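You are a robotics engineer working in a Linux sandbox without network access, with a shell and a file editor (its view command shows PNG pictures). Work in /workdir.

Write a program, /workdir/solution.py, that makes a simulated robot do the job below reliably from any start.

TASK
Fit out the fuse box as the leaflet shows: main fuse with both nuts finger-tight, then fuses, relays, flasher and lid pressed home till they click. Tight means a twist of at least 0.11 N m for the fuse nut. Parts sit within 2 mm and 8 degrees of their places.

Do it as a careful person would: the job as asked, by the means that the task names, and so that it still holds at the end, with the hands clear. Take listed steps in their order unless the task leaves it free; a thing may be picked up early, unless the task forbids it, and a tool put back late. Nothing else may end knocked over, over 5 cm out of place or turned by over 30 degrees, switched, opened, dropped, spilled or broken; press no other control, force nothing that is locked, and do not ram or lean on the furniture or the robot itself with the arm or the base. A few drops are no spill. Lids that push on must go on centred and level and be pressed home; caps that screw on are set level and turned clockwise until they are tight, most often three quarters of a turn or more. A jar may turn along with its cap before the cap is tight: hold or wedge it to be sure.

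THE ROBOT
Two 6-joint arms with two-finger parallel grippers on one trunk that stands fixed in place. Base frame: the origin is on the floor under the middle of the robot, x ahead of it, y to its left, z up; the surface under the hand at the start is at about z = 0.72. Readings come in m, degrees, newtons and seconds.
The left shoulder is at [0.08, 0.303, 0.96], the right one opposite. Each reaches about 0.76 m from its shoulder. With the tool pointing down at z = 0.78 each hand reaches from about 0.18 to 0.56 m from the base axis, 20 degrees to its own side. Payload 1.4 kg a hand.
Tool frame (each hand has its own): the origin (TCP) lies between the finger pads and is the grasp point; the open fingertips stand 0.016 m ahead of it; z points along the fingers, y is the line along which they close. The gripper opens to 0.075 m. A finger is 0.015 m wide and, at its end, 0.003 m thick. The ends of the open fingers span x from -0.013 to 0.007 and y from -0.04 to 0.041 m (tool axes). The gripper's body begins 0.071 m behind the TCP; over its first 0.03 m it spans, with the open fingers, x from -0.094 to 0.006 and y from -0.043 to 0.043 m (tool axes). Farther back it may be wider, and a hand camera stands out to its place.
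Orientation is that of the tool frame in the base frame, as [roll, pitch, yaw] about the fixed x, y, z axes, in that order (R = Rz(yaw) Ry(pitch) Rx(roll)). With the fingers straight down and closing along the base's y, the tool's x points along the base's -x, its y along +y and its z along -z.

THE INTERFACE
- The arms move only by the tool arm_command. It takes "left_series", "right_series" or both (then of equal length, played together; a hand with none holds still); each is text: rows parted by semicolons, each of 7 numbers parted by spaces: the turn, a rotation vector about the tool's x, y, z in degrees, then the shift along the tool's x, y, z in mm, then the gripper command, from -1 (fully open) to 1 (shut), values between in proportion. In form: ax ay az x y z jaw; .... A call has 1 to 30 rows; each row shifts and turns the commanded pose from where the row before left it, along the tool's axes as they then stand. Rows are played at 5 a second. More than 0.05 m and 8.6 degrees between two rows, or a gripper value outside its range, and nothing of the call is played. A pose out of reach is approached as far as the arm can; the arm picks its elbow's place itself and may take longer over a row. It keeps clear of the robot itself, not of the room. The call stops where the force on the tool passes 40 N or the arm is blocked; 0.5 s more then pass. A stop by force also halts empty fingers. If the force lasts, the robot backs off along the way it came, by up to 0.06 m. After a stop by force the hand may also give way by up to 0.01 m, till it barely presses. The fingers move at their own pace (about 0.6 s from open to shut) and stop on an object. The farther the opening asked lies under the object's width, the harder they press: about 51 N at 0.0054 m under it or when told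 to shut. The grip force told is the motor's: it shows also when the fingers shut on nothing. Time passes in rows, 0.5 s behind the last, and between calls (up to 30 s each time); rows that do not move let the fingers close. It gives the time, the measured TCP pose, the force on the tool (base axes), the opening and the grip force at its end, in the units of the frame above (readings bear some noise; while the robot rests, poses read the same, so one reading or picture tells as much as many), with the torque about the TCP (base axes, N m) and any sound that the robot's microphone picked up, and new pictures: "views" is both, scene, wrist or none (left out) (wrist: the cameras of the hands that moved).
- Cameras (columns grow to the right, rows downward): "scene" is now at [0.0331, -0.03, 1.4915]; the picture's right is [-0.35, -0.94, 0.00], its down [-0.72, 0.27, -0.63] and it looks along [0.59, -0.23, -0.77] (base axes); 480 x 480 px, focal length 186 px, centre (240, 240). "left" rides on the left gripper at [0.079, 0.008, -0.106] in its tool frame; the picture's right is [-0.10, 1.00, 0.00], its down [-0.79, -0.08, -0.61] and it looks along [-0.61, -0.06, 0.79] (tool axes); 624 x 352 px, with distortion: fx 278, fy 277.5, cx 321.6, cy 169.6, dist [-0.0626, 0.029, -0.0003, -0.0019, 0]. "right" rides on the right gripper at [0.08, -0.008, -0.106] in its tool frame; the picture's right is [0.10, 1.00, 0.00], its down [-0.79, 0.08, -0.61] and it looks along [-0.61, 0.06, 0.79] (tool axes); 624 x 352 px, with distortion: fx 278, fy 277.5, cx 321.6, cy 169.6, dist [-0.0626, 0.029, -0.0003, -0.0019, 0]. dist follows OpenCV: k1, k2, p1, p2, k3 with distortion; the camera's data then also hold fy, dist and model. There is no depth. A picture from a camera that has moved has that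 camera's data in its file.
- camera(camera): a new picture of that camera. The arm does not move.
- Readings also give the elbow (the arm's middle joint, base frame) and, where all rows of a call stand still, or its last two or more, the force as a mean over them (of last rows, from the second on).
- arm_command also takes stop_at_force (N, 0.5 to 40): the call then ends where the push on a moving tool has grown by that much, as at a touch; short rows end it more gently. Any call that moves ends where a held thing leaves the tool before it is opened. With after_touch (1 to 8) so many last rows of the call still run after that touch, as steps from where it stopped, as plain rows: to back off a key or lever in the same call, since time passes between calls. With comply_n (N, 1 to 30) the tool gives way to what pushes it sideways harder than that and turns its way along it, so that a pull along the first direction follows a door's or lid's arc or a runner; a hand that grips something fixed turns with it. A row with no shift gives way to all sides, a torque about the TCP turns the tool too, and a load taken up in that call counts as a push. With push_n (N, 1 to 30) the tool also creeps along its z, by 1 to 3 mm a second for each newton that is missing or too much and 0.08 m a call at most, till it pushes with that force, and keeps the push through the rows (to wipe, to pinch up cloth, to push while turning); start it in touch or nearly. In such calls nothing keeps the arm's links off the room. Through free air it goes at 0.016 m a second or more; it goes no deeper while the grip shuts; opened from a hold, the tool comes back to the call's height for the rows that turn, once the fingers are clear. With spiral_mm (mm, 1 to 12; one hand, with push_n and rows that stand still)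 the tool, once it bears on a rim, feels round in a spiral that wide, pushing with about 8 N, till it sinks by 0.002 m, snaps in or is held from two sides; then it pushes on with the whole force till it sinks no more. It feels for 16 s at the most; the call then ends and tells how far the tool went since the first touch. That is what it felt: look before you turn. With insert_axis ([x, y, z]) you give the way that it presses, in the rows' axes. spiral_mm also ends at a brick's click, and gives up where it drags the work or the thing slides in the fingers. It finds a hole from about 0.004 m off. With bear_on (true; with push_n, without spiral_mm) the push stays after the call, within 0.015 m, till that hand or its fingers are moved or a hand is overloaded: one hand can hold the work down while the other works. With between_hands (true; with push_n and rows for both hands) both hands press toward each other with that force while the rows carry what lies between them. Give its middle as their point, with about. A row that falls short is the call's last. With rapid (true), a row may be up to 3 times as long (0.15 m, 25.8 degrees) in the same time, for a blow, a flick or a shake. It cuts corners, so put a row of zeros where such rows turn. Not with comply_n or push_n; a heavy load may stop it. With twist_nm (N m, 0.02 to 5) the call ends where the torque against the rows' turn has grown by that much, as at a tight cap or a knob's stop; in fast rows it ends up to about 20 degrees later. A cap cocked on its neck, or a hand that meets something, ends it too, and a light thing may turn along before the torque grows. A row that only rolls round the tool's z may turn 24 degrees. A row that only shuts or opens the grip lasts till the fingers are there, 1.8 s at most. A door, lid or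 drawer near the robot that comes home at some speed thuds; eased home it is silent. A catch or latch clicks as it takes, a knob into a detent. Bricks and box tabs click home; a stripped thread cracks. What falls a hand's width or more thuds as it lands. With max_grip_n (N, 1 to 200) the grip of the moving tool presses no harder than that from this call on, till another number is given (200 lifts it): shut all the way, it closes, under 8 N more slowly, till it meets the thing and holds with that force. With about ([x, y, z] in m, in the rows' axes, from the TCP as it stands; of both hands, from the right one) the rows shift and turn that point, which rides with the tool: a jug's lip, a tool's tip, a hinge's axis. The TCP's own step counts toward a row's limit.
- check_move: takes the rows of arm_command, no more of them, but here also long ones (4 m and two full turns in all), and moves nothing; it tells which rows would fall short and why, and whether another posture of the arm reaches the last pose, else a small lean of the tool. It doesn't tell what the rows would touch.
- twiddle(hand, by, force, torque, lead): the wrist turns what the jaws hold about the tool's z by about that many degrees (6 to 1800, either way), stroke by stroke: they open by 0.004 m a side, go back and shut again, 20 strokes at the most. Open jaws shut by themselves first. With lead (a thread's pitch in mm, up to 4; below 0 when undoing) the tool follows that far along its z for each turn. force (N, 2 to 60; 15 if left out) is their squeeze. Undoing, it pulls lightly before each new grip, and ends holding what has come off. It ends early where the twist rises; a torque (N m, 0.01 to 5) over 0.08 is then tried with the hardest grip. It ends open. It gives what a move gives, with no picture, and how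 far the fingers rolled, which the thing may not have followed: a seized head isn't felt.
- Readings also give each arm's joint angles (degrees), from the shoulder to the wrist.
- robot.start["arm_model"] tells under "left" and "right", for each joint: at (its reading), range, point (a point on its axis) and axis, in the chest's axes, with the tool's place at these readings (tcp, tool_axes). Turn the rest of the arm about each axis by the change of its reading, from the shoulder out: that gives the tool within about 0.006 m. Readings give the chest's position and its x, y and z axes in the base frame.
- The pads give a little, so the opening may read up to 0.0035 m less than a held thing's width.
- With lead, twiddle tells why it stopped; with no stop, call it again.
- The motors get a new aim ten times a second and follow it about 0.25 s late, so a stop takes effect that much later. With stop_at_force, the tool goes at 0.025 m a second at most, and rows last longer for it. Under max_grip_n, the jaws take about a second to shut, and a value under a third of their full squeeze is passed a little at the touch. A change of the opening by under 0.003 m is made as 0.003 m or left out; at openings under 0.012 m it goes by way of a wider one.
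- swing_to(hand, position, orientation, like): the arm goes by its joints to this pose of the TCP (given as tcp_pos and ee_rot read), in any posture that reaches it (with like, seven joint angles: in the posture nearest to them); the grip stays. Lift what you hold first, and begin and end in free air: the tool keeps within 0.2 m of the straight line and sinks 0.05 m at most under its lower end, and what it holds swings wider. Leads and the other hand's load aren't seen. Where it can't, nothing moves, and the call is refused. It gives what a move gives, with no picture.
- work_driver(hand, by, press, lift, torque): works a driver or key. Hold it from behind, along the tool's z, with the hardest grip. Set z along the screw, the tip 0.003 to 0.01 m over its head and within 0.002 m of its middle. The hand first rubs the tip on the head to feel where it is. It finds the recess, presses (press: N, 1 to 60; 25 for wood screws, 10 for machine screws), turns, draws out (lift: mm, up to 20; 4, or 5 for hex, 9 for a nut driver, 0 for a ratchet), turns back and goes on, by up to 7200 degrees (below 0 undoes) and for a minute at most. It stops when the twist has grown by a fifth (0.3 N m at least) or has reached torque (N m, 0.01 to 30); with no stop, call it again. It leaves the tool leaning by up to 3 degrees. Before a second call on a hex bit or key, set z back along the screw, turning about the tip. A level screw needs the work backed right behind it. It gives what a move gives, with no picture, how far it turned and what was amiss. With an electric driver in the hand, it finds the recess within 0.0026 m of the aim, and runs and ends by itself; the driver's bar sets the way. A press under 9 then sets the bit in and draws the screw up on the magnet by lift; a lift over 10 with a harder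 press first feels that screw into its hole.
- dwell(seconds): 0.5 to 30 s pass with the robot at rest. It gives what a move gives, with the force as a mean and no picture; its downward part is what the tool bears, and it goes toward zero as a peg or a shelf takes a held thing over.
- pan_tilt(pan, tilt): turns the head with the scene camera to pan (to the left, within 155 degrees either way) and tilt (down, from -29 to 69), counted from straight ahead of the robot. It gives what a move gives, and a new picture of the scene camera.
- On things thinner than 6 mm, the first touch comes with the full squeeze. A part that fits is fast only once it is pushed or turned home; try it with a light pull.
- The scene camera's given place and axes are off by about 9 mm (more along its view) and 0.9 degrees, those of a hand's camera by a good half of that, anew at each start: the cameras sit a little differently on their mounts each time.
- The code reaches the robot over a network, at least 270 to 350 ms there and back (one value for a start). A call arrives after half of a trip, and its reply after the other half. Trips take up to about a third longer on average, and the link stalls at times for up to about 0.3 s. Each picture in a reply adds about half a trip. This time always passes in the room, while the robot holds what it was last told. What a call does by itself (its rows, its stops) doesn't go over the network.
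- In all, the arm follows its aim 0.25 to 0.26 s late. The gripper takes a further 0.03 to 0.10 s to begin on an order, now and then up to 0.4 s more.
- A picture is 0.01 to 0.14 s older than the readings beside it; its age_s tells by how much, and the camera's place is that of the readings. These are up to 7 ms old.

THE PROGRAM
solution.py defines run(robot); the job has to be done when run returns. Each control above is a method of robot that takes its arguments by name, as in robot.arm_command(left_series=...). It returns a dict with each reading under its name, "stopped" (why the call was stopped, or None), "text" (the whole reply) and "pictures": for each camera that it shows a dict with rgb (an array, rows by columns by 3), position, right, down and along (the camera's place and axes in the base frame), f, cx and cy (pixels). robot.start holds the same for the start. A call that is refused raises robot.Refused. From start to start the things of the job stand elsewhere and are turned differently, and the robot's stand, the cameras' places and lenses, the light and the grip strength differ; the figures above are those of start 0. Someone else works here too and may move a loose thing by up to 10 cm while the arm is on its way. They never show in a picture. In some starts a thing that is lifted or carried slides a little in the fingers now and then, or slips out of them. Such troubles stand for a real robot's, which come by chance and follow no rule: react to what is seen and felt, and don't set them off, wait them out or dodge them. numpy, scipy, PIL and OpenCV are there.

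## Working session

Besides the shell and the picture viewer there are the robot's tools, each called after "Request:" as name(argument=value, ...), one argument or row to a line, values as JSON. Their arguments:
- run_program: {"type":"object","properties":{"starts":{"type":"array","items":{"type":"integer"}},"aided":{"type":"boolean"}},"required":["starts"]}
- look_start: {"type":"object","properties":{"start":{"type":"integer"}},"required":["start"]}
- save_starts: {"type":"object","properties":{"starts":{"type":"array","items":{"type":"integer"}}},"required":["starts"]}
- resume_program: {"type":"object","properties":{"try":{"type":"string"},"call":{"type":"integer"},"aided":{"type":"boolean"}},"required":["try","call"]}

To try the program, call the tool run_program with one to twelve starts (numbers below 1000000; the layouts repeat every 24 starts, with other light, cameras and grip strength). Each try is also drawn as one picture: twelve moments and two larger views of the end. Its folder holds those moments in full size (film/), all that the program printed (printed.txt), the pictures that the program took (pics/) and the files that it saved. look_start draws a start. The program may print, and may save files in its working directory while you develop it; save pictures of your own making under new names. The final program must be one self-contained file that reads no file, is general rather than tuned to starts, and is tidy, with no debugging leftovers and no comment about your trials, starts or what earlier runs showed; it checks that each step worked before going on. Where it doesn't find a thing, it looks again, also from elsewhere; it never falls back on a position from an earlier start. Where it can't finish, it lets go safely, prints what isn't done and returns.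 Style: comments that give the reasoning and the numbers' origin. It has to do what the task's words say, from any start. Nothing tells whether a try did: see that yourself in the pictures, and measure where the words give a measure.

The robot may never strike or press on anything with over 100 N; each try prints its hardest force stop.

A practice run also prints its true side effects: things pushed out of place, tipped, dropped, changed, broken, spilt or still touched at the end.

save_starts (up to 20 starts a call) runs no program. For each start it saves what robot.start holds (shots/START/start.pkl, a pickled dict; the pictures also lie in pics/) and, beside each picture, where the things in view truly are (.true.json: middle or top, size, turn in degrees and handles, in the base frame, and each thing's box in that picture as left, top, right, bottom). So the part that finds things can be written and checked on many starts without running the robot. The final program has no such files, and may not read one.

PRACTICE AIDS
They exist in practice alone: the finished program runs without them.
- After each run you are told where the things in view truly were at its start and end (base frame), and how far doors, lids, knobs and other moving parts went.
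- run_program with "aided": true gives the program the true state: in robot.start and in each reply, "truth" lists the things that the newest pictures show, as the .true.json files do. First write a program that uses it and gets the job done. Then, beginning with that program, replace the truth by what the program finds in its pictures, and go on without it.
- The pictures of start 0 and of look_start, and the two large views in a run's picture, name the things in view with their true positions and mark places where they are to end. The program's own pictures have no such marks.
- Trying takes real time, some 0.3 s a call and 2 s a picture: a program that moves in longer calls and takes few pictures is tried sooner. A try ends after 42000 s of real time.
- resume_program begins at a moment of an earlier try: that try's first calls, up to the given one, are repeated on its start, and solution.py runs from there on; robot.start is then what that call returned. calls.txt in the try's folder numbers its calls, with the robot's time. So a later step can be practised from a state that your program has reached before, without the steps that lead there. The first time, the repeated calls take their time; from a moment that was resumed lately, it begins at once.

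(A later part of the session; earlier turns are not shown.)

```bash
cd /workdir && cat src/s8_work.py src/s9_fit.py
```

```text
# ---------------------------------------------------------------- handling

DRAG_PUSH = 2.0         # N; keeps the fingers from riding over a part that they drag
AWKWARD = 5.0           # a grip that costs more than this is a last resort


class Handler(Planner):
    def shut(self, hand, width):
        """Closes the fingers; tells whether they hold something of this width.  The pads give by up to 3.5 mm."""
        hand.jaw = 1.0
        hand.play([hand.command] * 3)
        log('shut', hand.side, hand.opening, '%.4f' % width)  #DBG
        return width - 3.5 * MM < hand.opening < width + 2 * MM

    def lower(self, hand, T, within=0.5 * MM):
        """Brings the fingers down until they or their load touch, at about the pose T."""
        way = hand.lever((0, 0, TIP))[1]
        hand.dip(2 * MM + hand.settle(pose(way / way[2] * 2 * MM) @ T, within=within, weight=0.4), 1.2)

    def withdraw(self, hand, distance=0.04):
        """Straight up at first, to get clear of the neighbours; a stretched arm has to draw in as well."""
        start = hand.tool()
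        for rise in (0.4 * distance, 0.15 * distance, 0.0):
            corner, end = shift(z=rise) @ start, backed(shift(z=rise) @ start, distance - rise)
            if not np.isnan(hand.postures(np.array([corner, end]), STRETCHED - 3 * DEG, 1.5 * DEG)).any():
                return hand.follow(hand.line(corner) + hand.line(end, start=hand.solve(corner, STRETCHED - 4 * DEG, DEG)))
        hand.follow(hand.arc(hand.q + np.array([0, -6, 6, 0, 0, 0]) * DEG))        # the shoulder up, the elbow in

    def approach(self, hand, part, G):
        """Brings the hand to 35 mm from the pose G in the part's frame, and makes sure that the part is there."""
        self.travel(hand, hand.solve(backed(part.T @ G, 0.035)))
        if not self.locate(part, self.look(hand)) and not part.doubted:
            part.doubted = True        # if it is found here again, it was only glare
            raise Trouble("the %s is not where it was" % part.name)

    def close_in(self, hand, part, G):
        """A move ends some millimetres off, so the fingers are set right before they pass the part's top."""
        depth = apply(part.T, part.kind.body.corners)[:, 2].max() - apply(part.T @ G, PAD)[:, 2].min()
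        above = backed(part.T @ G, np.clip(depth + 5 * MM, 8 * MM, 30 * MM))
        hand.go(above)
        hand.settle(above, within=1.5 * MM)
        self.locate(part, self.look(hand), read=False)
        if depth > 8 * MM:
            hand.go(backed(part.T @ G, 4 * MM), 5 * MM)

    def drag(self, part, hand, path, move):
        log('DRAG', part.name, hand.side, move / MM, hand.solve(path[0]) / DEG, np.arccos(-path[:, 2, 2]) / DEG, part.T[:3, 3] / MM)  #DBG
        hand.set_opening(0.0)
        start = part.T
        self.approach(hand, part, inv(start) @ path[0])
        T, end = pose((part.T - start)[:3, 3]) @ path        # how it is turned does not matter
        hand.go(backed(T, 12 * MM))
        hand.settle(backed(T, 10 * MM), within=1.5 * MM)
        hand.settle(T, within=1.2 * MM)
        hand.follow(hand.line(end, 4 * MM), learn=False, push=DRAG_PUSH)
        log('dragged', hand.force); shot(hand.view(), [(part.kind.shape, pose(move) @ part.T)], 'dragged', size=150)  #DBG
        part.T = pose(move) @ part.T
        self.withdraw(hand)
        self.search_again(part)
        log('MOVED', None if part.T is None else (part.T - start)[:3, 3] / MM)  #DBG

    def pick(self, hand, part, grip, opening, twist=0.0, anyhow=False):
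        """Lifts a part; returns whether it is held as planned.  If `anyhow`, another hold will do as well."""
        log('PICK', part.name, hand.side, grip.up, grip.G[:3, 1], '%.0f %.0f' % (grip.lean / DEG, twist / DEG), '%.4f %.4f' % (grip.depth, opening))  #DBG
        hand.set_opening(opening)
        G = pose(R=rot(grip.up * twist)) @ grip.G
        expected = part.T @ G
        self.approach(hand, part, G)
        if part.kind.name == "flasher" and abs(grip.up[2]) < 0.5:        # it may have rolled, which does not matter to the grip
            roll = turn(z=heading(part.kind.up(part.T)) - heading(grip.up))
            G, grip = roll @ G, Grip(part.kind, roll[:3, :3] @ grip.up, roll[:3, :3] @ grip.G[:3, 1], grip.lean, grip.depth, grip.out)
        if (np.abs(between(expected, part.T @ G)) > np.array([15, 15, 15, 30, 30, 30]) * U6).any():
            raise Trouble("the %s lies otherwise than it seemed" % part.name)
        self.close_in(hand, part, G)
        if grip.touch:
            self.lower(hand, part.T @ G)
        else:
            hand.settle(part.T @ G, weight=0.7)
        planned = self.shut(hand, grip.width)
        if not (planned or anyhow and part.kind.thinnest < hand.opening < opening - 2 * MM):
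            hand.set_opening(opening)
            raise Trouble("the fingers missed the " + part.name)
        grasp = inv(hand.tool()) @ part.T @ pose(R=rot(grip.up * twist))
        hand.load, hand.grip, part.doubted = part, inv(grip.G), False
        hand.grip[:3, :3] = rot(rotvec(grasp[:3, :3] @ hand.grip[:3, :3].T) * Y) @ hand.grip[:3, :3]        # the pads square the rest
        hand.grip[0, 3] = grasp[0, 3]
        if not grip.touch:
            hand.grip[2, 3] = grasp[2, 3]
        self.withdraw(hand)
        hand.check_load()
        return planned

    def lay(self, hand, P):
        part, T = hand.load, P @ inv(hand.grip)
        log('LAY', part.name, P[:3, 3], part.kind.up(P))  #DBG
        self.travel(hand, hand.solve(shift(z=0.03) @ T))
        hand.go(shift(z=4 * MM) @ T)
        hand.check_load()
        self.lower(hand, T, 1.2 * MM)
        part.T = pose((hand.tool() @ hand.grip - P)[:3, 3] * (1, 1, 0)) @ P
        hand.set_opening(hand.opening + 0.012)
        hand.load = None
        self.withdraw(hand)

    def hand_over(self, giver, fitting):
        taker, part = self.other(giver), giver.load
        P, grip = self.meeting(giver, taker, fitting)
        if P is None:
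            raise Trouble("no handover was found for the " + part.name)
        log('MEET', P[:3, 3], (P @ inv(giver.grip))[:3, 2], (P @ grip.G)[:3, 2], grip.G[:3, 1], '%.0f' % (grip.lean / DEG))  #DBG
        self.in_hand(giver, P @ inv(giver.grip))
        taker.set_opening(grip.width + 0.01)
        P = giver.tool() @ giver.grip
        self.travel(taker, taker.solve(P @ grip.G @ shift(z=-0.05)), alone=False)
        taker.go(P @ grip.G @ shift(z=-0.02))
        taker.settle(P @ grip.G @ shift(z=-0.02), within=1.5 * MM)
        view = self.look(taker)
        Q = read_print(part.kind, self.trace_held(part.kind, P, [view], 4, 1), [view])
        if np.linalg.norm(between(P, Q)[3:]) > 30 * DEG:
            giver.grip = inv(giver.tool()) @ Q
            raise Trouble("the %s is held the wrong way round" % part.name)
        taker.go(Q @ grip.G @ shift(z=-3 * MM))
        taker.settle(Q @ grip.G)
        if not self.shut(taker, grip.width):
            taker.set_opening(grip.width + 0.01)
            raise Trouble("the %s hand missed the %s" % (taker.side, part.name))
        giver.set_opening(giver.opening + 0.012)
        taker.play([taker.command])
        taker.load, taker.grip, giver.load = part, inv(grip.G), None
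        taker.grip[[0, 2], 3] = (inv(taker.tool()) @ Q)[[0, 2], 3]
        giver.go(giver.tool() @ shift(z=-0.05))
        taker.check_load()

    def improve(self, part, fitting, limit):
        """Lifts a part to a better place; drags it if the best grip costs more than `limit`."""
        options, fetches = [], self.fetches(part)
        dragging = None if fetches and fetches[0][0] < limit else self.dragging(part)
        if dragging is not None:
            return self.drag(part, *dragging)
        for hand in self.hands:
            for cost, _, grip, twist, opening in [option for option in fetches if option[1] is hand][:4]:
                options.append((cost + self.staging(part, hand, grip.G, fitting)[0], hand, grip, opening, twist))
        if not options:
            raise Trouble("no grip can lift the " + part.name)
        _, hand, grip, opening, twist = min(options, key=lambda option: option[0])
        planned = self.pick(hand, part, grip, opening, twist, anyhow=True)
        self.put_down(hand, fitting)
        if not planned or twist or part.kind.up(part.T) @ grip.up < 0.9:        # it may have turned or toppled
            self.search_again(part)

    def bring(self, part):
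        """Gets the part into a hand that can fit it."""
        for slack, limit in [(0.7, AWKWARD)] * 3 + [(2.0, np.inf)] * 3:
            fitting = self.fitting_grips(part, slack)
            if not fitting:
                raise Trouble("no grip can fit the " + part.name)
            way = self.direct(part, fitting)
            if way is not None:
                hand, grip, opening = way
                self.pick(hand, part, grip, opening)
                if grip.up[2] > 0.5:
                    return hand
                self.hand_over(hand, self.fitting_grips(part, slack + 0.5))
                return self.other(hand)
            self.improve(part, fitting, limit)
        raise Trouble("the %s could not be brought to its seat" % part.name)

    def put_down(self, hand, fitting):
        P = self.staging(hand.load, hand, inv(hand.grip), fitting)[1]
        if P is None:
            raise Trouble("there is no place for the " + hand.load.name)
        self.lay(hand, P)


# ---------------------------------------------------------------- fitting

PROBES = 12
FORCES = (5.0, 12.0, 20.0, 27.0, 32.0)        # push fits go home at 5 to 25 N; the arm stops at 40
LID_TILT = 4 * DEG     # one corner can be right down while the others are still clear of the box
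NUT_GRIP = 40.0        # N; a nut's flats are 7.2 mm long, so its corners prise the fingers open at 0.29 N m
STROKES = 60           # six turns in the shortest strokes, and some to spare


def say(trouble):
    import traceback; return log('TROUBLE', trouble, '' if isinstance(trouble, Trouble) else traceback.format_exc())  #DBG
    print("Trouble: %s." % trouble)


def next_probe(missed):
    """The likeliest place of a slot, given the places where the part did not go in.  The aim is good
    to about 1.3 mm, and a slot takes a part from about 1 mm off."""
    cells = grid(*[np.arange(-5, 5.1, 0.25) * MM] * 2)
    belief = (1 + ((cells / MM / (3.0, 2.0, 1.0)) ** 2).sum(-1)) ** -3        # the fingers centre it along y
    for place in missed:
        belief *= 1 - 0.9 * np.exp(-(((cells - place)[..., :2] / MM) ** 4).sum(-1))
    return cells.reshape(-1, 3)[cv2.blur(belief, (7, 7)).argmax()]


class Fitter(Handler):
    def offset(self, hand, seat):
        """How far the held part's foot is from its place, by the box's marks."""
        view, foot = self.look(hand), hand.load.kind.foot
        hand.check_load()
        P = inv(self.box_in(view)) @ view.tool @ hand.grip
        log('at', (apply(P, foot) - apply(seat, foot)) / MM, rotvec(P[:3, :3] @ seat[:3, :3].T) / DEG, hand.force, hand.heard); shot(view, [(hand.load.kind.shape, view.tool @ hand.grip)], 'at')  #DBG
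        return apply(P, foot) - apply(seat, foot)

    def set_down(self, hand, seat, aim, margin):
        """Steers the held part by the box's marks to `margin` above the box, `aim` off its seat, and
        lowers it until it touches.  Returns where it has got to."""
        kind = hand.load.kind
        foot = apply(hand.grip, kind.foot)
        way, above = hand.lever(foot)[1], pose(aim + kind.entry * UP) @ seat @ inv(hand.grip)
        hand.go(shift(z=margin + 2 * MM) @ hand.box @ above, learn=False)
        hand.rebase()
        more = hand.settle(lambda view: pose(way / way[2] * margin) @ self.box_in(view) @ above, foot, margin / 5, weight=0.35)
        hand.dip(1.3 * margin + more, 2.0)
        return self.offset(hand, seat)

    def gauge(self, hand, height):
        """The held part stands on the box, and so should be at its height of entry.  One camera cannot tell
        how far along its line of sight the part is, so that is where the error lies.  Returns the correction."""
        ray = hand.grip[:3, 3] - hand.eye[:3, 3]
        ray *= np.clip(hand.load.kind.entry - height, -5 * MM, 5 * MM) / (hand.tool()[2, :3] @ ray)
        hand.grip[:3, 3] += ray
        log('gauge %.1f' % ((hand.load.kind.entry - height) / MM), hand.grip[:3, 3] / MM)  #DBG
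        return (inv(hand.box) @ hand.tool())[:3, :3] @ ray

    def push_in(self, hand, seat, height):
        """Presses the held part down for as long as it gives way.  Returns whether it went home, and its height."""
        kind = hand.load.kind
        loose, rest = kind.name in ("main", "nut"), THREAD * (kind.name == "nut")
        for force in (3.0, 3.0, 5.0, 5.0, 8.0) if loose else FORCES:
            if force > (3 if loose else 12) and height > kind.entry - 1.2 * MM:        # it has not found its slot
                break
            hand.press(shift(z=-np.clip(height - rest, 0, 3 * MM)) @ hand.tool(), apply(hand.grip, kind.foot), -force * UP)
            log('pressed', force, hand.force)  #DBG
            hand.ease()
            height = self.offset(hand, seat)[2]
            if height < rest + 1.5 * MM if loose else hand.clicked():
                return True, height
        return loose and height < rest + 0.35 * (kind.entry - rest), height

    def insert(self, hand, seat):
        """Feels for the held part's slot and presses it home, or sets it on its studs."""
        part, kind = hand.load, hand.load.kind
        if not kind.flat:        # a handover leaves some 2 mm of doubt: set it down beside its slot first
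            self.gauge(hand, self.set_down(hand, seat, -3.7 * MM * Y, 4.5 * MM)[2])
        missed, drift = [], np.zeros(3)
        for probe in range(1, PROBES + 1):
            aim = next_probe(missed) - drift
            landed = self.set_down(hand, seat, aim, 2 * MM)
            home, height = self.push_in(hand, seat, landed[2])
            if home:
                return hand.set_opening(hand.opening + RELEASE)
            if height < 0.3 * kind.entry:
                raise Trouble("the %s did not click" % part.name)
            drift += ((landed - aim) * (1, 1, 0) - drift) / (probe + 1)
            correction = self.gauge(hand, height)
            missed = [place + correction for place in missed + [landed]]
            if probe % 4 == 0:
                before = hand.grip[:3, 3].copy()
                self.hover(hand, seat)
                missed *= bool(np.linalg.norm(hand.grip[:3, 3] - before) < 1.5 * MM)
        raise Trouble("the %s did not go in" % part.name)

    def hook(self, hand, seat, corner):
        """Lowers one corner of the tilted lid beside the box's raised top, draws it against that, and lays
        the lid level.  Returns its height."""
        pivot, inward = np.r_[BOX_HALF, 0] * corner, unit(self.box[:3, :3] @ -corner)
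        tilted = pose(pivot, rot(unit(np.cross(UP, corner)) * LID_TILT)) @ pose(-pivot) @ seat @ inv(hand.grip)
        above, rim = pose((4 * corner + 9 * UP) * MM) @ tilted, apply(inv(tilted), pivot)
        hand.go(shift(z=0.012) @ hand.tool(), learn=False)
        hand.go(hand.box @ above)
        hand.rebase()
        hand.settle(lambda view: self.box_in(view) @ above, rim, 1 * MM, weight=0.5)
        hand.press(shift(z=-9 * MM) @ hand.tool(), rim, -1.0 * UP)
        self.offset(hand, seat)  #DBG
        hand.press(hand.box @ tilted, rim, 4.0 * inward - 1.0 * UP, onward=True)
        self.offset(hand, seat)  #DBG
        hand.press(hand.box @ seat @ inv(hand.grip), apply(hand.grip, hand.load.kind.foot), 5.0 * inward - 5.0 * UP, onward=True)
        self.offset(hand, seat)  #DBG
        hand.ease()
        return self.offset(hand, seat)[2]

    def cover(self, hand, seat):
        """The lid fits round the box's top more closely than the arm can aim, so the top has to guide it."""
        self.gauge(hand, self.set_down(hand, seat, 3 * MM * Y, 4.5 * MM)[2])
        for corner in np.array([(-1, 1, 0), (1, -1, 0), (-1, -1, 0), (1, 1, 0)] * 2):
            home, height = self.push_in(hand, seat, self.hook(hand, seat, corner))
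            if home or height < 0.5 * hand.load.kind.entry:
                width, T = hand.opening, hand.tool()
                hand.set_opening(width + 2 * RELEASE)
                for force in FORCES:        # the grip may have held it askew: the fingertips press beside the handle
                    if not hand.clicked():
                        hand.press(shift(z=-4 * MM) @ T, (0, 0, TIP), -force * UP)
                        log('pressed', force, hand.force, (hand.tool() - T)[:3, 3] / MM, hand.heard)  #DBG
                        hand.ease()
                if hand.clicked():
                    return
                hand.go(shift(z=2 * MM) @ T, learn=False)
                hand.settle(T, within=1 * MM)
                if not self.shut(hand, width + 1 * MM):
                    break
        raise Trouble("the lid did not click")

    def hover(self, hand, seat):
        T = shift(z=hand.load.kind.hover) @ self.box @ seat @ inv(hand.grip)
        if np.linalg.norm((T - hand.tool())[:2, 3]) < 0.01:
            hand.go(T, learn=False)
        self.in_hand(hand, T)

    def place(self, hand):
        """Takes the held part to its seat and fits it."""
        part, kind = hand.load, hand.load.kind
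        seat = self.seating(hand, part, inv(hand.grip), hand.opening)[1]
        if seat is None:
            raise Trouble("the %s is badly held" % part.name)
        self.hover(hand, seat)
        hand.box, hand.heard = self.box, ""
        checkpoint(self, 'above ' + part.name)  #DBG
        (self.cover if kind.name == "lid" else self.insert)(hand, seat)
        hand.load, part.T, part.fitted = None, self.box @ shift(z=THREAD * (kind.name == "nut")) @ seat, True
        self.withdraw(hand, 0.03)
        shot(hand.view(), [(kind.shape, part.T)], 'done')  #DBG

    def turn_nut(self, hand, path, step):
        """Grips the nut at the first pose and turns it to the last, `step` poses at a time.  Returns the
        poses passed, and whether it held still.  The wrist lags by a degree for 0.17 N m, and by up to
        0.9 degrees from its own friction."""
        hand.settle(shift(z=0.6 * NUT_LIFT) @ path[0], within=1.5 * MM)
        hand.settle(lambda view: self.box_in(view) @ inv(self.box) @ path[0], within=0.9 * MM)
        hand.jaw = 1.0
        hand.play([hand.command] * 4, max_grip_n=NUT_GRIP)
        least, clockwise = hand.opening, np.sign(hand.solve(path[-1])[5] - hand.q[5])
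        for k in range(1, len(path), step):
            postures = [hand.solve(T) for T in path[k:k + step]]
            try:
                if not 10.5 * MM < hand.opening < 15.5 * MM:
                    raise Trouble("the fingers are off the nut")
                hand.follow(postures, learn=False, push=2.0)
            except Trouble:
                log('  OFF the nut', k * 5, hand.opening, hand.stop)  #DBG
                return path[:k], False
            least, lag = min(least, hand.opening), (postures[-1][5] - hand.q[5]) * clockwise
            log('  turn', k * 5, '%.4f' % hand.opening, '%.2f' % (lag / DEG), hand.force, hand.moment[2], hand.heard)  #DBG
            if lag > (0.7 if hand.opening > least + 0.6 * MM else 1.6) * DEG:
                return path[:k + step], True
        return path, False

    def screw(self, part):
        """Runs a nut down its stud, stroke by stroke, until it has twice in a row withstood the fingers."""
        hand, held = self.fitting_grips(part)[0][1], 0
        hand.box = self.box
        hand.set_opening(NUT_OPENING)
        for _ in range(STROKES):
            height = max(0.0, THREAD - PITCH * part.turned / (2 * np.pi))
            part.T, low = self.box @ shift(z=height) @ part.seat, height < 1 * MM
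            path = self.stroke(hand, part, height)
            if held == 2 or path is None or part.turned > 11 * 2 * np.pi:
                break
            log('stroke %.0f' % (part.turned / DEG), len(path) * 5 - 5, hand.solve(path[0]) / DEG, hand.solve(path[-1]) / DEG)  #DBG
            self.travel(hand, hand.solve(shift(z=NUT_LIFT) @ path[0]))
            path, stuck = self.turn_nut(hand, path, 2 if low else 12)
            sixths = 0 if stuck and low else round((len(path) - 1) / 12)
            held = 0 if sixths else held + stuck
            part.turned += sixths * 60 * DEG
            hand.set_opening(NUT_OPENING)
            hand.follow([hand.solve(shift(z=NUT_LIFT) @ T) for T in [path[-1], *path[:0:-3], path[0]]])
        hand.play([hand.command], max_grip_n=200)
        self.withdraw(hand, 0.02)
        if held < 2:
            raise Trouble("the %s does not tighten" % part.name)

    def recover(self):
        """After a mishap: hands clear, and what they hold back on the bench."""
        for hand in self.hands:
            hand.play([hand.q.copy()], max_grip_n=200)
            if hand.load is not None:
                hand.load.T = hand.tool() @ hand.grip
            if not hand.holding():
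                if hand.load is not None:
                    hand.load.T[2, 3], hand.load = self.bench, None
                hand.set_opening(hand.opening + RELEASE * (hand.jaw == 1))
        for hand in sorted(self.hands, key=lambda hand: hand.load is not None):
            if self.room(hand, hand.tool())[0] < 0.015:
                self.withdraw(hand)
            elif np.linalg.norm((hand.tool() - self.other(hand).tool())[:3, 3]) < 0.06:
                hand.go(hand.tool() @ shift(z=-0.05))
        for hand in self.hands:
            if hand.load is not None:
                self.put_down(hand, self.fitting_grips(hand.load))

    def persist(self, step, part, tries):
        """Takes a step with a part; after a mishap it looks for the part and tries anew."""
        for attempt in range(tries):
            try:
                if attempt or any(hand.load for hand in self.hands):
                    self.recover()
                if not part.fitted and (attempt or part.T is None):
                    self.search_again(part)
                if part.T is None:
                    print("The %s was not found." % part.name)
                    break
                return step(part)
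            except (Trouble, self.robot.Refused, ValueError, IndexError) as trouble:
                say(trouble)
                checkpoint(self, 'trouble')  #DBG
        self.clear_hands()

    def clear_hands(self):
        for _ in range(3):
            try:
                self.recover()
                for hand in sorted(self.hands, key=lambda hand: -abs(hand.tool()[1, 3])):
                    self.park(hand)
                return
            except (Trouble, self.robot.Refused) as trouble:
                say(trouble)

    def gather(self, part):
        """Moves a part nearer now if the ones that are fitted before it would stand in the way."""
        for limit in (AWKWARD, AWKWARD, np.inf):
            later = copy.copy(self)
            later.parts = [copy.copy(other) for other in self.parts[:self.parts.index(part)]] + self.parts[self.parts.index(part):]
            for other in later.parts[:self.parts.index(part)]:
                other.T = self.box @ other.seat
            if apply(inv(self.box), part.T[:3, 3])[0] < 0 or any(option[0] < AWKWARD for option in later.fetches(part)):
                return
            self.improve(part, self.fitting_grips(part), limit)

    def fit(self, part):
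        if not part.fitted:
            self.place(self.bring(part))
        if part.kind.name == "nut":
            self.screw(part)
        part.done = True
        log('RESULT', part.name); checkpoint(self, 'done ' + part.name)  #DBG

    def prepare(self):
        for hand in self.hands:
            self.park(hand)
        self.find_box()
        for hand in self.nearest_first(self.box[:3, 3]):
            self.study_box(hand, (38, 135), 10)
            self.study_box(hand, (23, 30), 4)        # some errors show only when the arm is stretched
        checkpoint(self, 'calibrated')  #DBG
        self.search(self.parts)
        checkpoint(self, 'found')  #DBG

    def fit_all(self):
        """Follows the leaflet.  Nuts go only onto the main fuse, and the lid only onto a finished box."""
        main, lid = self.parts[0], self.parts[-1]
        for part in self.parts[1:-1]:
            if part.T is not None and not part.fitted:
                self.persist(self.gather, part, 2)
        checkpoint(self, 'gathered')  #DBG
        for part in 2 * self.parts:
            before = self.parts[:-1] if part is lid else [main] * (part.kind.name == "nut")
            if not part.done and all(other.done for other in before):
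                self.persist(self.fit, part, 5)


def run(robot):
    fitter = Fitter(robot)
    try:
        fitter.prepare()
        fitter.fit_all()
    except (Trouble, robot.Refused) as trouble:
        say(trouble)
    if fitter.box is not None:
        fitter.clear_hands()
    missing = [part.name for part in fitter.parts if not part.done]
    print("Not done: " + ", ".join(missing) if missing else "The fuse box is fitted out.")
```

```bash
cd /workdir && cat src/s6_find.py
```

```text
# ---------------------------------------------------------------- finding the parts

# Large parts first, so that their pins do not pass for small ones; those that look alike compete.
SEARCH_ORDER = (("lid",), ("main", "relay", "flasher"), ("cartridge",), ("blade",), ("nut",))


def local_peaks(values, radius, least):
    """The rows and columns of the local maxima, highest first."""
    top = cv2.dilate(values, np.ones((2 * radius + 1,) * 2))
    places = np.argwhere((values == top) & (values > least))
    return places[np.argsort(-values[tuple(places.T)])]


def is_black(T, views):
    """Whether the top of a relay-sized thing is black (0.6 of the bench's brightness or less) or grey (0.9 or more)."""
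    top = T[:3, 3] + grid(*[np.arange(-8, 9, 2) * MM] * 2, 12 * MM)
    return bool(np.median([view.colour(view.project(top), "shade") for view in views]) < -0.14)


class Finder(Room):
    def paint(self, view, wanted=None):
        """Works out the colours of a picture.  Known things that share a part's colour count as unseen."""
        def clear_of(T, *bodies):
            return view.outside([apply(T, fill(cuboid(body.corners.min(0), body.corners.max(0)), 0.05)) for body in bodies], 1)

        lid = self.parts[-1]
        view.free = view.free * clear_of(np.eye(4), PLATE) * (1 - clear_of(self.box, BENCH))
        if self.leaflet is not None:
            view.free = view.free * clear_of(self.leaflet, LEAFLET)
        case, block = clear_of(self.box, CASE, LEDGE, *BOLTS, *POSTS), clear_of(self.box, BLOCK)
        bench = 1 - clear_of(self.box, brick((-280, -500, -29), (190, 300, -28), None))
        classify(view, bench * view.free * case * block > 0, clear_of(self.box, FLANGES) == 0)
        haze = 1 if lid.T is None or lid is wanted else clear_of(lid.T, lid.kind.shape.solids[1])
        for colour, seen in ("dark", case * block), ("neutral", case * haze), ("black", case), ("warm", block):
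            view.colours[colour][seen == 0] = 128

    def level(self, points):
        """Height of whatever lies under the points, loose things aside."""
        flat, height = apply(inv(self.box), points)[..., :2], np.full(np.shape(points)[:-1], self.bench)
        for body in FLANGES, *BOLTS, CASE, BLOCK:
            low, high = body.corners.min(0), body.corners.max(0)
            height[((flat > low[:2]) & (flat < high[:2])).all(-1)] = self.box[2, 3] + high[2]
        return height

    def rested(self, kind, T):
        """The poses T, raised or lowered until the part bears on what is under it."""
        points = kind.shape.edges[0, ::3] @ T[:, :3, :3].transpose(0, 2, 1)
        heights = (self.level(T[:, None, :3, 3] + 0.85 * points) - points[..., 2]).max(1)
        return poses(np.c_[T[:, :2, 3], heights], T[:, :3, :3])

    def unhidden(self, view, point, without=()):
        """A mask of the pixels in which no known thing stands between the camera and `point`."""
        bodies = []
        for S, half in self.solids([self.parts[-1], *without]):        # the lid is clear
            here, eye = apply(inv(S), [point, view.centre])
            k = (np.abs(here) - half).argmax()        # the face that parts the body from the point
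            if 0 < abs(here[k]) - half[k] < 0.08 and eye[k] * np.sign(here[k]) < half[k] and half.max() < 0.15:
                bodies.append(apply(S, fill(cuboid(-half, half), 0.05)))
        return view.outside(bodies, 1)

    def showing(self, views, point, size, count=3):
        """The views that show a thing of this size at `point` best: whole, near and steep."""
        spots, ranked, clear = cuboid((-size, -size, 0), (size, size, size / 2))[None], [], []
        for view in views:
            ray, share = view.centre - point, view.sample(view.project(point + 1.3 * spots), view.free).mean()
            if ray @ view.T[:3, 2] < 0 and share > 0.6:
                ranked.append((ray @ ray / ray[2] / share ** 4, view))
        for rank, view in sorted(ranked, key=lambda item: item[0])[:2 * count]:
            mask = self.unhidden(view, point)
            share = view.sample(view.project(point + 0.6 * spots), mask).mean()
            if share > 0.3:
                clear.append((rank / share ** 4, view, mask))
        clear.sort(key=lambda item: item[0])
        return [view.masked(mask) for rank, view, mask in clear[:count] if rank < 2.5 * clear[0][0]]

    def find_leaflet(self, views):
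        """The leaflet's foot is a long white strip."""
        for view in views:
            self.paint(view)
        cell = 2 * MM
        xs, ys = np.arange(0.1, 0.34, cell), np.arange(-0.4, 0.5, cell)
        paper = evidence(views, apply(self.box, grid(xs, ys, -BOX_HEIGHT)), "neutral")

        def draw(yaw):
            x, y, _ = np.moveaxis(apply(turn(z=-yaw), grid(np.arange(-30, 31) * cell, np.arange(-125, 126) * cell)), -1, 0)
            return np.where((x > 0) & (np.abs(y) < 0.21), 1, -1).astype(np.float32) * (np.abs(x) < 0.016) * (np.abs(y) < 0.245)

        _, yaw, row, column = best_matches(paper, draw, np.arange(-10, 10.1, 0.5) * DEG)[0]
        self.leaflet = self.box @ shift(xs[row], ys[column], -BOX_HEIGHT) @ turn(z=yaw) @ LEAFLET_LEAN

    def fit_resting(self, kind, up, point, views):
        """The pose near `point` at which a part that lies with `up` upward best explains the views."""
        score = functools.partial(agreement, kind.shape, views=views)
        x, y, yaw = combinations(point[0] + np.array([-3, 3]) * MM, point[1] + np.array([-3, 3]) * MM, np.arange(0, 360, 15) * DEG)
        T = kind.resting(up, x, y, yaw, self.level(point))
        if kind.name == "flasher":        # it may have rolled
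            T = np.concatenate([T @ turn(z=roll * DEG) for roll in (0, 45, 90, 135)])
        T = evolve(score, T, np.array([2, 2, 0, 0, 0, 8]) * U6)
        around = self.level(point + cuboid((-1, -1, 0), (1, 1, 0)) * kind.shape.high.max() * 1.3)
        level = self.sharpen(kind, T, views, [2, 2, 0.1, 0.1, 0.1, 8])
        if kind.name == "lid" or np.ptp(around) < 1 * MM:
            return level
        T = evolve(score, T[None], np.array([3, 3, 0, 14, 14, 8]) * U6, 7, mend=functools.partial(self.rested, kind))
        leaning = self.sharpen(kind, T, views, [2, 2, 0.7, 5, 5, 8])
        return leaning if leaning[0] > level[0] - 0.03 else level

    def sharpen(self, kind, T, views, spread):
        """Draws the pose onto the edges; returns how well it then fits, and the pose."""
        sharp, _ = fit_edges(kind.shape, T, views, spread * U6, reach=6 if kind.name == "lid" else 3)
        before, after = overlap(kind.shape, T, views), overlap(kind.shape, sharp, views)
        return (after, sharp) if after > before - 0.12 else (before, T)

    def candidates(self, kind, views, ground, any_face):
        """Scores, poses and views of the likeliest parts of a kind that lie on the points `ground`."""
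        points = ground + (0, 0, kind.resting(kind.ups[0], 0, 0, 0.0, 0)[2, 3] + 1 * MM)
        plane = evidence(views, points, kind.colour)
        if kind.name == "lid":        # its dark handle lies in the middle of a haze
            plane = np.minimum(plane, 3 * cv2.blur(evidence(views, points, "haze"), (45, 45)))
        width = np.prod(kind.half) ** (1 / 3) / np.linalg.norm(points[1, 0] - points[0, 0])
        blobs = cv2.GaussianBlur(plane.clip(0), (0, 0), 0.6 * width) - cv2.GaussianBlur(plane.clip(0), (0, 0), 1.5 * width)
        peaks = [point for point in points[tuple(local_peaks(blobs, int(1.5 * width), 0.08).T)] if point[0] > 0.18 and not self.occupied(point)]
        options = []
        for point in peaks[:9 if kind.colour in ("neutral", "dark") else 5]:
            seen = self.showing(views, point, kind.half.max())
            if seen:
                fits = [self.fit_resting(kind, kind.ups[0], point, seen)]
                if 0.2 < fits[0][0] < 0.6 and kind.colour not in ("neutral", "dark") or any_face:
                    ups = kind.ups[1:-1 if kind.name == "blade" and point[2] < self.bench + 0.015 else None]        # it stands only in a slot
                    fits += [(score - 0.1, T) for up in ups for score, T in [self.fit_resting(kind, up, point, seen)]]
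                    log('faces', kind.name, np.array([(s, crispness(kind.shape, T, seen)) for s, T in fits]).ravel())  #DBG
                options.append((*max(fits, key=lambda fit: fit[0] * crispness(kind.shape, fit[1], seen) ** 2), seen))
        return [option for option in options if self.possible(kind, option[1])]

    def possible(self, kind, T):
        """Whether a part can lie there: on the bench, which begins at x = 0.17.  Black things may pass
        for the lid's handle, but then the lid would be inside a fixture."""
        points = apply(shift(z=6 * MM) @ T, kind.shape.edges[0]).astype(np.float32)
        return T[0, 3] > 0.18 and (kind.name != "lid" or clearances(np.eye(4)[None], points, 0 * points[:, 0], self.solids(self.parts))[0] > -5 * MM)

    def occupied(self, point):
        bodies = [bounds(body, part.T) for part in self.parts if part.T is not None for body in part.kind.shape.solids]
        return any(np.all(np.abs(apply(inv(S), point)) < half + 3 * MM) for S, half in bodies + [bounds(post, self.box) for post in POSTS])

    def detect(self, views, least, any_face=False):
        """Places those parts that are missing and that the views show with a score over `least`."""
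        for view in views:
            self.paint(view)
        ground = apply(self.box, grid(np.arange(-0.32, 0.32, 2 * MM), np.arange(-0.56, 0.52, 2 * MM)))
        ground[..., 2] = self.level(ground)
        for names in SEARCH_ORDER:
            missing = [part for part in self.parts if part.T is None and part.kind.name in names]
            options = [(*option, kind) for kind in dict.fromkeys(part.kind for part in missing) for option in self.candidates(kind, views, ground, any_face)]
            for score, T, seen, kind in sorted(options, key=lambda option: -option[0]):
                part = next((part for part in missing if part.T is None and part.kind is kind and part.black in (None, is_black(T, seen))), None)
                if score > 0.15: log('cand', kind.colour, kind.name, '%.2f' % score, apply(inv(self.box), T[:3, 3]) / MM, part is not None and not self.occupied(T[:3, 3]))  #DBG
                if part is not None and score > least and not self.occupied(T[:3, 3]):
                    part.T = read_print(kind, T, views, self.bodies(self.parts[-1:]))
                    part.score = score  #DBG
            if missing and "lid" in names:
                for view in views:
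                    self.paint(view)

    def survey(self, step=0.0):
        """Views of the whole bench around the box; `step` shifts them."""
        places = [(x, y) for x in (-0.22, -0.11, 0.0, 0.1, 0.19) for y in (0.27, 0.1, -0.07, -0.24, -0.41)] + [(-0.08, 0.44), (0.1, 0.44)]
        return self.pictures([(apply(self.box, (x - step / 2, y + step, -BOX_HEIGHT)), -UP) for x, y in places], 0.26)

    def close_looks(self, parts):
        """Near views of parts; of those with print on their head, from both ends."""
        return self.pictures([(part.T[:3, 3], unit(-UP + side * part.T[:3, 2] * (1, 1, 0))) for part in parts
                              if part.kind.name != "lid" for side in ((0.8, -0.8) if part.kind.name in PRINTED else (0,))], 0.17)

    def confirm(self, views, any_face):
        """Takes near views of all that might be a missing part, and places those that hold up."""
        for _ in range(2):
            missing = [part for part in self.parts if part.T is None]
            self.detect(views, 0.15, any_face)
            guessed = [part for part in missing if part.T is not None]
            if guessed:
                views += self.close_looks(guessed)
                for part in guessed:
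                    part.T = None
                self.detect(views, 0.33, any_face)
            if not guessed or all(part.T is not None for part in missing):
                break

    def search(self, wanted, near=None):
        """Finds the wanted parts: first around the point `near`, then all over the bench."""
        if near is not None:
            spots = near * (1, 1, 0) + self.bench * UP + np.array([(-0.05, 0, 0), (0.05, 0.04, 0), (0.05, -0.04, 0)])
            self.confirm(self.pictures([(spot, -UP) for spot in spots], 0.24), True)
        for step in (0.0, 0.08, -0.05):
            if any(part.T is None for part in wanted):
                views = self.survey(step)
                if self.leaflet is None:
                    self.find_leaflet(views)
                for part in self.parts:        # one may have been moved, or taken for another
                    part.T = part.T if part.fitted else None
                self.confirm(views, near is not None or step != 0)
        for part in wanted: log('FOUND', part.name, *(() if part.T is None else ('%.2f' % part.score, part.T[:3, 3], part.T[2, :3])))  #DBG

    def search_again(self, part):
        near, part.T = None if part.T is None else part.T[:3, 3], None
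        self.search([part], near)

    def locate(self, part, view, read=True):
        """Corrects a lying part's pose by a near view.  Returns False if that shows it is not there."""
        kind, turning = part.kind, 3 if part.kind.name == "flasher" else 7        # a round thing looks alike from all sides
        self.paint(view, part)
        view = view.masked(self.unhidden(view, part.T[:3, 3], [part]))
        shown = view.sample(view.project(apply(part.T, kind.opaque.edges[:1])), view.free).mean()
        T = evolve(functools.partial(agreement, kind.shape, views=[view]), part.T[None], np.array([2.5, 2.5, 0.5, 0, 0, turning]) * U6)
        score, T = self.sharpen(kind, T, [view], [2, 2, 0.7, 0.5, 0.5, turning])
        T = slide(T, part.T, view, np.array([2, 2, 0.7]))
        better = crispness(kind.shape, T, [view]) > 0.9 * crispness(kind.shape, part.T, [view])
        log('locate', part.name, '%.2f shown %.2f' % (score, shown), better, (T - part.T)[:3, 3] / MM, rotvec(T[:3, :3] @ part.T[:3, :3].T) / DEG); shot(view, [(kind.shape, T)], 'loc %.2f %.2f %d' % (score, shown, better))  #DBG
        if better and score > (0.25 if shown > 0.8 else 0.45):
            part.T = read_print(kind, T, [view], self.bodies([part, self.parts[-1]])) if read else T
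        return score > 0.25 or shown < 0.6

    def trace_held(self, kind, T, views, sideways, depth):
        """The pose of a held part as the last view has it.  It is sought within 6 mm along the tool's x, and
        `sideways` mm along its y; `depth` tells how likely it is to be off along z, compared with x."""
        view, bare = copy.copy(views[-1]), [copy.copy(view) for view in views]
        fingers = [(Solid(corners / MM, None), hand.tool()) for hand in self.hands for corners in finger_solids(hand.opening + 1.5 * MM)]
        for other in bare:
            other.T, other.free = view.T, view.outside([])
        self.paint(view)
        view = view.masked(view.outside([apply(S, body.corners) for body, S in fingers], 2))
        steps = grid(np.arange(-6, 6.1, 0.25), np.linspace(-sideways, sideways, int(6 * sideways) + 1)).reshape(-1, 3)
        options = poses(T[:3, 3] + steps @ view.tool[:3, :3].T * MM, T[:3, :3])
        score = match_edges(kind.opaque, T, bare, fingers, options[:, :3, 3] - T[:3, 3]) - 0.08 * np.log(1 + (steps ** 2).sum(1))
        if kind.colour not in ("neutral", "dark"):
            area, right, wrong = coverage(kind.shape, options, [view])[:, 0]
            score += 6 * (right - wrong) / area
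        seen = slide(options[score.argmax()], T, view, np.array([1, min(sideways / 3, 1), depth]), view.tool[:3, :3])
        log('held', view.hand.side, '%.2f' % score.max(), (seen - T)[:3, 3] @ view.tool[:3, :3] / MM); shot(bare[-1], [(kind.opaque, seen)], 'hand'); keep_held(view, kind, T, self)  #DBG
        return seen

    def in_hand(self, hand, T):
        """Goes to the pose T, and sees whether the held part has slid.  A picture from a little to the
        side tells its edges from those of the things behind it."""
        aside = T @ poses(cuboid((5, 5, 0), (-5, -5, 0)) * MM, np.eye(3))
        self.travel(hand, hand.solve(aside[np.nan_to_num(hand.postures(aside, STRETCHED)[:, 2]).argmax()]))
        kind, first = hand.load.kind, self.look(hand)
        hand.go(T)
        view = self.look(hand)
        hand.check_load()
        seen = self.trace_held(kind, view.tool @ hand.grip, [first, view], 0.7, 0.6)
        hand.grip = inv(view.tool) @ (read_print(kind, seen, [view]) if kind.name == "flasher" else seen)
        hand.grip[1, 3] = np.clip(hand.grip[1, 3], -0.7 * MM, 0.7 * MM)        # the fingers centre it

    def box_in(self, view):
        """The box's pose as a picture has it, or else as the last one had it."""
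        hand, covers = view.hand, [(part.kind, part.T) for part in self.parts if part.fitted]
        if hand.load is not None:
            covers.append((hand.load.kind, view.tool @ hand.grip))
        box = sight_box(view, self.box, [apply(inv(self.box) @ T, body.corners) for kind, T in covers
                                         for body in kind.shape.solids[:1 if kind.name == "lid" else None]])     # the lid is clear
        log('box', *(() if box is None else (view.marks[0], between(self.box, box) / U6)))  #DBG
        hand.box = hand.box if box is None else box
        return hand.box
```

```bash
cd /workdir && cat src/s5_room.py; cat tools/off.py tools/far.py dev/e14.py dev/e12.py dev/full.py
```

```text
# ---------------------------------------------------------------- moving about the bench

PLATE = brick((-100, -520, 820), (150, 520, 905), None)      # the part of the robot that carries the arms
GUARD = brick((-100, -520, 795), (178, 520, 930), None)      # the controller stops a hand that enters this


def bounds(body, T):
    """A body at the pose T as an obstacle: the pose of its middle and its half size."""
    low, high = body.corners.min(0), body.corners.max(0)
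    return T @ pose((low + high) / 2), (high - low) / 2


def clearances(T, points, radii, solids):
    """For each of the poses T, the least room between the points that ride on it and the solids."""
    room = np.full(len(T), 0.05, np.float32)
    world = points @ T[:, :3, :3].transpose(0, 2, 1).astype(np.float32) + T[:, None, :3, 3].astype(np.float32)
    low, high = world.min((0, 1), initial=9) - 0.1, world.max((0, 1), initial=-9) + 0.1
    for S, half in solids:
        extent = np.abs(S[:3, :3]) @ half
        if (S[:3, 3] + extent < low).any() or (S[:3, 3] - extent > high).any():
            continue
        outside = np.abs((world - S[:3, 3].astype(np.float32)) @ S[:3, :3].astype(np.float32)) - half.astype(np.float32)
        inside = np.minimum(np.maximum(np.maximum(outside[..., 0], outside[..., 1]), outside[..., 2]), 0)
        np.maximum(outside, 0, out=outside)
        room = np.minimum(room, (np.sqrt(np.einsum("npd,npd->np", outside, outside)) + inside - radii).min(1))
    return room


class Room:
    """What is known of the bench, and the moves that keep clear of it."""

    def __init__(self, robot):
        self.robot = robot
        self.hands = [Hand(robot, "left"), Hand(robot, "right")]
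        self.bench = 0.72           # as the task gives it, until the pictures tell it better
        self.box = self.leaflet = None
        self.parts = parts_list()

    def nearest_first(self, point):
        return sorted(self.hands, key=lambda hand: np.linalg.norm(hand.shoulder - point))

    def other(self, hand):
        return self.hands[hand is self.hands[0]]

    def bodies(self, without=()):
        """The known things, each as a convex body and its pose."""
        if self.leaflet is None:        # until the bench is known, keep high and in front
            bodies = [(brick((235, -400, -30), (500, 600, 300), None), self.box), (brick((-600, -900, -30), (600, 900, 35), None), self.box)]
        else:                           # another leaflet stands left of ours
            bodies = [(body, self.box) for body in [CASE, LEDGE, FLANGES, BLOCK, NEIGHBOUR] + BOLTS + POSTS]
            bodies += [(LEAFLET, self.leaflet), (LEAFLET, self.leaflet @ shift(0.0, 0.74))]
        bodies += [(body, self.box) for body in WALLS]
        held = [hand.load for hand in self.hands]
        bodies += [(body, part.T) for part in self.parts if part.T is not None and part not in [*without, *held] for body in part.kind.shape.solids]
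        return bodies + [(GUARD, np.eye(4))]

    def solids(self, without=()):
        return [bounds(body, T) for body, T in self.bodies(without)]

    def room(self, hand, T, opening=None, without=(), floor=True):
        """Clearance of the gripper, and of what it holds, at each of the poses T."""
        points, radii = gripper_points(round(hand.opening if opening is None else opening, 3))
        if hand.load is not None and hand.load not in without:
            skin = apply(hand.grip, hand.load.kind.shape.edges[0, ::3]).astype(np.float32)
            points, radii = np.vstack([points, skin]), np.r_[radii, np.zeros(len(skin), np.float32)]
        T = np.reshape(T, (-1, 4, 4))
        room = clearances(T, points, radii, self.solids(without))
        if floor:        # 5 mm of each distance are only for things that could slip between the points
            room = np.minimum(room, (T[:, 2, :3] @ points.T + T[:, 2, 3:] - (radii - 5 * MM).clip(0)).min(1) - self.bench)
        return room

    def first_clear(self, hand, T, cost, needed, elbow=BENT, **options):
        """The postures for the poses T that are in reach and clear of things, cheapest first."""
        q = hand.postures(T, elbow)
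        fine = np.flatnonzero(~np.isnan(q[:, 0]))
        fine = fine[np.argsort(cost(q)[fine])]
        for first in range(0, len(fine), 16):
            some = fine[first:first + 16]
            yield from q[some[self.room(hand, T[some], **options) > needed]]

    def route(self, hand, goal, start=None):
        """A joint path to the posture `goal` that keeps 20 mm from everything where it can."""
        start = hand.q if start is None else start
        ends = hand.tool([start, goal])
        needed = min(20 * MM, self.room(hand, ends).min()) - 2 * MM
        best = None
        for rise in (0.0, 0.03, 0.06, 0.1, 0.15):
            stops = [start]
            for T in ends:
                up = max(0.0, ends[:, 2, 3].min() + rise - T[2, 3])
                for inward in (0.0, 0.4, 1.0):       # a stretched arm can rise only by drawing in
                    q = hand.postures(pose(up * (UP - inward * unit((T[:3, 3] - hand.shoulder) * (1, 1, 0)))) @ T, STRETCHED, DEG)
                    if up > 0 and not np.isnan(q[0]):
                        stops.append(q)
                        break
            path = [q for a, b in zip(stops, stops[1:] + [goal]) for q in hand.arc(b, a)]
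            halves = [(a + b) / 2 for a, b in zip([start] + path, path)]
            room = self.room(hand, hand.tool(path + halves)).min()
            if best is None or room > best[0]:
                best = room, path
            if room > needed:
                break
        if best[0] < min(needed, 4 * MM):
            raise Trouble("no clear way for the %s arm" % hand.side)
        return best[1]

    def travel(self, hand, goal, alone=True):
        if alone:
            self.park(self.other(hand))
        path = [hand.q.copy()] + self.route(hand, goal)
        try:
            hand.follow(path[1:])
        except Trouble:        # something is in the way: back off from it
            reached = int(np.linalg.norm(path - hand.q, axis=1).argmin())
            hand.follow(path[reached::-1][:4], learn=False)
            raise
        hand.rebase()

    def park(self, hand):
        """Out to the side, where the hand is in the way of neither the other one nor the head."""
        side = np.sign(hand.shoulder[1])
        goal = hand.solve(pose((0.25, side * 0.36, self.bench + 0.23), attitudes(-side * 15 * DEG)))
        if np.abs(goal - hand.q).max() > 4 * DEG:
            hand.follow(hand.arc(goal) if self.box is None else self.route(hand, goal))

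    def view_poses(self, hand, target, distance, lean, roll, side=0.0, off=20 * DEG):
        """Tool poses that show `target` from `distance`, `off` away from the fingers' direction."""
        R = attitudes(heading(target - hand.shoulder), lean, roll, side)
        sight = R @ [-np.sin(off), 0, np.cos(off)]
        return poses(target - sight * distance[:, None] - R @ hand.eye[:3, 3], R), sight

    def view_posture(self, hand, target, near, needed=25 * MM, way=-UP):
        """A posture that shows `target` from about the distance `near`, looking along `way`; or None."""
        distance, lean, roll, side = combinations(near * np.array([1, 1.15, 1.3, 1.5, 1.8]), np.arange(-30, 56, 5) * DEG,
                                                  np.arange(-90, 91, 30) * DEG, np.array([-15, 0, 15]) * DEG)
        T, sight = self.view_poses(hand, target, distance, lean, roll, side)
        cost = np.log(distance / np.clip(sight @ way, 0.05, 1) ** 2) + 0.05 * np.abs(roll) + 0.2 * np.abs(side)
        return next(self.first_clear(hand, T, lambda q: cost + 0.1 * np.abs(q[:, 5] - hand.q[5]), needed), None)

    def look(self, hand):
        hand.play([hand.command], views="wrist")       # the arm creeps on for a moment after a move
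        return hand.view(hand.reply["pictures"][hand.side])

    def picture(self, hand, posture):
        """A view from a posture.  If the arm stops short, the view is as good for being known."""
        with contextlib.suppress(Trouble):
            self.travel(hand, posture)
        if np.abs(posture - hand.q).max() > 3 * DEG: log('PICTURE short', hand.stop, (posture - hand.q) / DEG)  #DBG
        return self.look(hand)

    def pictures(self, targets, near):
        """Views of points, each given with the way to look along it.  One hand does its share first."""
        views = []
        for hand in sorted(self.hands, key=lambda hand: abs(hand.tool()[1, 3])):
            own = [(point, way) for point, way in targets if self.nearest_first(point)[0] is hand]
            while own:
                point, way = own.pop(int(np.argmin([np.linalg.norm(point - hand.tool()[:3, 3]) for point, _ in own])))
                posture = self.view_posture(hand, point, near, way=way)
                if posture is not None:
                    views.append(self.picture(hand, posture))
        return views

    # -- finding the box, and calibrating the arms on it

    def scene(self, pan=0.0, tilt=55.0):
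        view = View(self.robot.pan_tilt(pan=pan, tilt=tilt)["pictures"]["scene"])
        keep_view(view)  #DBG
        return view

    def sight(self, hand, view):
        """Measures the box's marks in a picture, for the calibration."""
        seen = sight_box(view, self.box, loose=True) if len(hand.sightings) > 3 else None
        if seen is None:
            seen = sight_box(view, search_marks(view, self.box), loose=True)
        if seen is not None:
            view.rgb = view.free = None
            hand.sightings.append(view)
        return seen

    def find_box(self):
        for pan in (0.0, -20.0, 20.0):
            for box in box_candidates(self.scene(pan), self.bench):
                self.box = box
                hand = self.nearest_first(box[:3, 3])[0]
                posture = self.view_posture(hand, box[:3, 3], 0.28, 48 * MM)
                seen = None if posture is None else self.sight(hand, self.picture(hand, posture))
                if seen is not None:
                    self.box = calibrate([hand], box, self.bench)
                    return
                self.park(hand)
        raise Trouble("the fuse box was not found")

    def study_box(self, hand, bends, count):
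        """Looks at the box from postures that differ as much as they can with the elbow within `bends`."""
        if not hand.sightings:
            self.sight(hand, self.picture(hand, self.view_posture(hand, self.box[:3, 3], 0.28, 48 * MM)))
            self.box = calibrate([hand], self.box, self.bench)
        ranges = np.array([(-45, 45), (5, 80), bends, (-30, 82), (35, 145), (-110, 110)]) * DEG
        ranges[0] += hand.zeros[0] + hand.signs[0] * heading(self.box[:3, 3] - hand.shoulder)
        q = np.random.default_rng(0).uniform(*ranges.T, (20000, 6)).clip(*(hand.limits + np.array([6, -6]) * DEG).T)
        cameras = hand.tool(q) @ hand.eye
        rays = self.box[:3, 3] - cameras[:, :3, 3]
        (x, y, z), far = np.einsum("ni,nij->jn", rays, cameras[:, :3, :3]), np.linalg.norm(rays, axis=1)
        off = np.hypot(x / 0.55, (y + 0.1 * z) / 0.27) / z.clip(1e-3)        # from the part of the picture above the fingers
        cost = np.max([off, np.abs(far - 0.25) / 0.1, (1 + rays[:, 2] / far) / 0.38], 0)
        q = q[np.argsort(cost)[:min(25 * count, (cost < 1.6).sum())]]
        q, chosen = q[self.room(hand, hand.tool(q)) > 45 * MM], [view.q for view in hand.sightings]
        for _ in range(min(count, len(q))):
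            chosen.append(q[np.linalg.norm((q[:, None] - chosen) * (2, 1, 1, 1, 1, 0.5), axis=2).min(1).argmax()])
        chosen = chosen[len(hand.sightings):]
        while chosen:
            posture = chosen.pop(int(np.argmin([np.linalg.norm(q - hand.q) for q in chosen])))
            if self.sight(hand, self.picture(hand, posture)) is not None and len(hand.sightings) in (2, 4, 7):
                calibrate([hand], self.box, self.bench)
        self.box = calibrate(self.hands, self.box, self.bench)
import sys,glob,pickle,re,time;sys.path[:0]=['/workdir/dev','/workdir/tools']
from sol import *
import sol
from mont import mont
def RUN(r): return sorted(glob.glob('/workdir/runs/'+r+('' if 'start' in r else '_*')))[-1]
def state(run,name,k=0): return sol.restore(None,sorted(glob.glob(RUN(run)+'/cp/*%s*.pkl'%name))[k])
def views(r,run,ns):
    V=[]
    for n in ns:
        v=load_view(RUN(run),n)
        if v.side=='scene': continue
        v.hand=r.hands[v.side=='right'];V.append(v)
    return V
def survey_of(run):
    """state after calibration and the first survey's views"""
    if run.startswith('017'):
        import smos
        V,box,H=smos.survey_views(RUN(run))
        class Rb: start=pickle.load(open(RUN(run)+'/start.pkl','rb'))
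        r=Fitter(Rb); r.hands=[H['left'],H['right']]; r.box=box
        for v in V: v.free=v.free.copy()
        return r,V
    L=open(RUN(run)+'/log.txt').read().splitlines(); k=[i for i,l in enumerate(L) if 'checkpoint calibrated' in l][0]
    a=int(L[k].split()[1]); b=int([l for l in L[k:] if ' cand ' in l][0].split()[1])
    r=state(run,'calibrated'); r.parts=parts_list(); return r,views(r,run,range(a+1,b+1))
ALL=['017_start%d'%s for s in (3,7,9,10,11,14,16,18,19,20,23)]+['031_start%d'%s for s in (4,13,15,22)]
def found(run):
    r,V=survey_of(run); r.leaflet,T=pickle.load(open('/workdir/dev/found%s.pkl'%run.split('start')[-1],'rb'))
    for p,t in zip(r.parts,T): p.T=t
    return r,V
import sys; sys.path.insert(0,'/workdir/tools')
from off import *
def states():
    seen=set()
    for f in sorted(glob.glob('/workdir/runs/*/cp/*_found.pkl'))[::-1]:
        s=int(f.split('start')[1].split('/')[0])
        if s%24 in seen: continue
        try: r=sol.restore(None,f)
        except Exception as e: continue
        seen.add(s%24)
        for p,n in zip(r.parts,parts_list()): p.seat=n.seat
        yield s,r
if __name__=='__main__':
  for s,r in states():
    for p in r.parts:
        if p.T is None: continue
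        f=r.fetches(p)
        if f and f[0][0]<AWKWARD: continue
        t=time.time(); d=r.dragging(p)
        reach=lambda x:min(np.linalg.norm((x-h.shoulder)[:2]) for h in r.hands)
        print(s,p.name[:9],'%.0f'%(reach(p.T[:3,3])/MM),'f %.1f'%f[0][0] if f else '-','NONE' if d is None else '%s len %.0f ->%.0f e%.0f lean %.0f'%(d[0].side[0],np.linalg.norm(d[2])/MM,reach(p.T[:3,3]+d[2])/MM,d[0].solve(d[1][0])[2]/DEG,np.arccos(-d[1][0,2,2])/DEG)+' %.0f p%.1f'%(np.arccos(-d[1][1,2,2])/DEG,r.prospects(p,(pose(d[2])@p.T)[None])[0]),'%.0fs'%(time.time()-t))

def fresh(robot, name='found'):
    import glob
    s = int(_os.getcwd().split('start')[-1]); r = restore(robot, sorted(glob.glob('/workdir/runs/*_start%d/cp/*_%s.pkl' % (s, name)))[-1])
    for h in r.hands: h.command = h.q.copy()
    for p, n in zip(r.parts, parts_list()): p.seat = n.seat
    return s, r

def run(robot):
    s = int(_os.getcwd().split('start')[-1]); r = Fitter(robot); _D['limit'] = 30 * 60
    try:
        r.prepare()
        for k in {18: [9, 13, 17], 11: [5, 16, 17], 23: [12, 11, 17], 16: [0, 1, 2], 3: [0, 1, 2], 12: [0, 1, 2], 19: [16, 8, 17], 10: [14, 6, 17]}[s % 24]:
            r.persist(r.fit, r.parts[k], 3)
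            if k == 17: break
    except _Stop: print('time')

_run = run
def run(robot):
    _D['limit'] = 210 * 60
    try: _run(robot)
    except _Stop: print('time')
```

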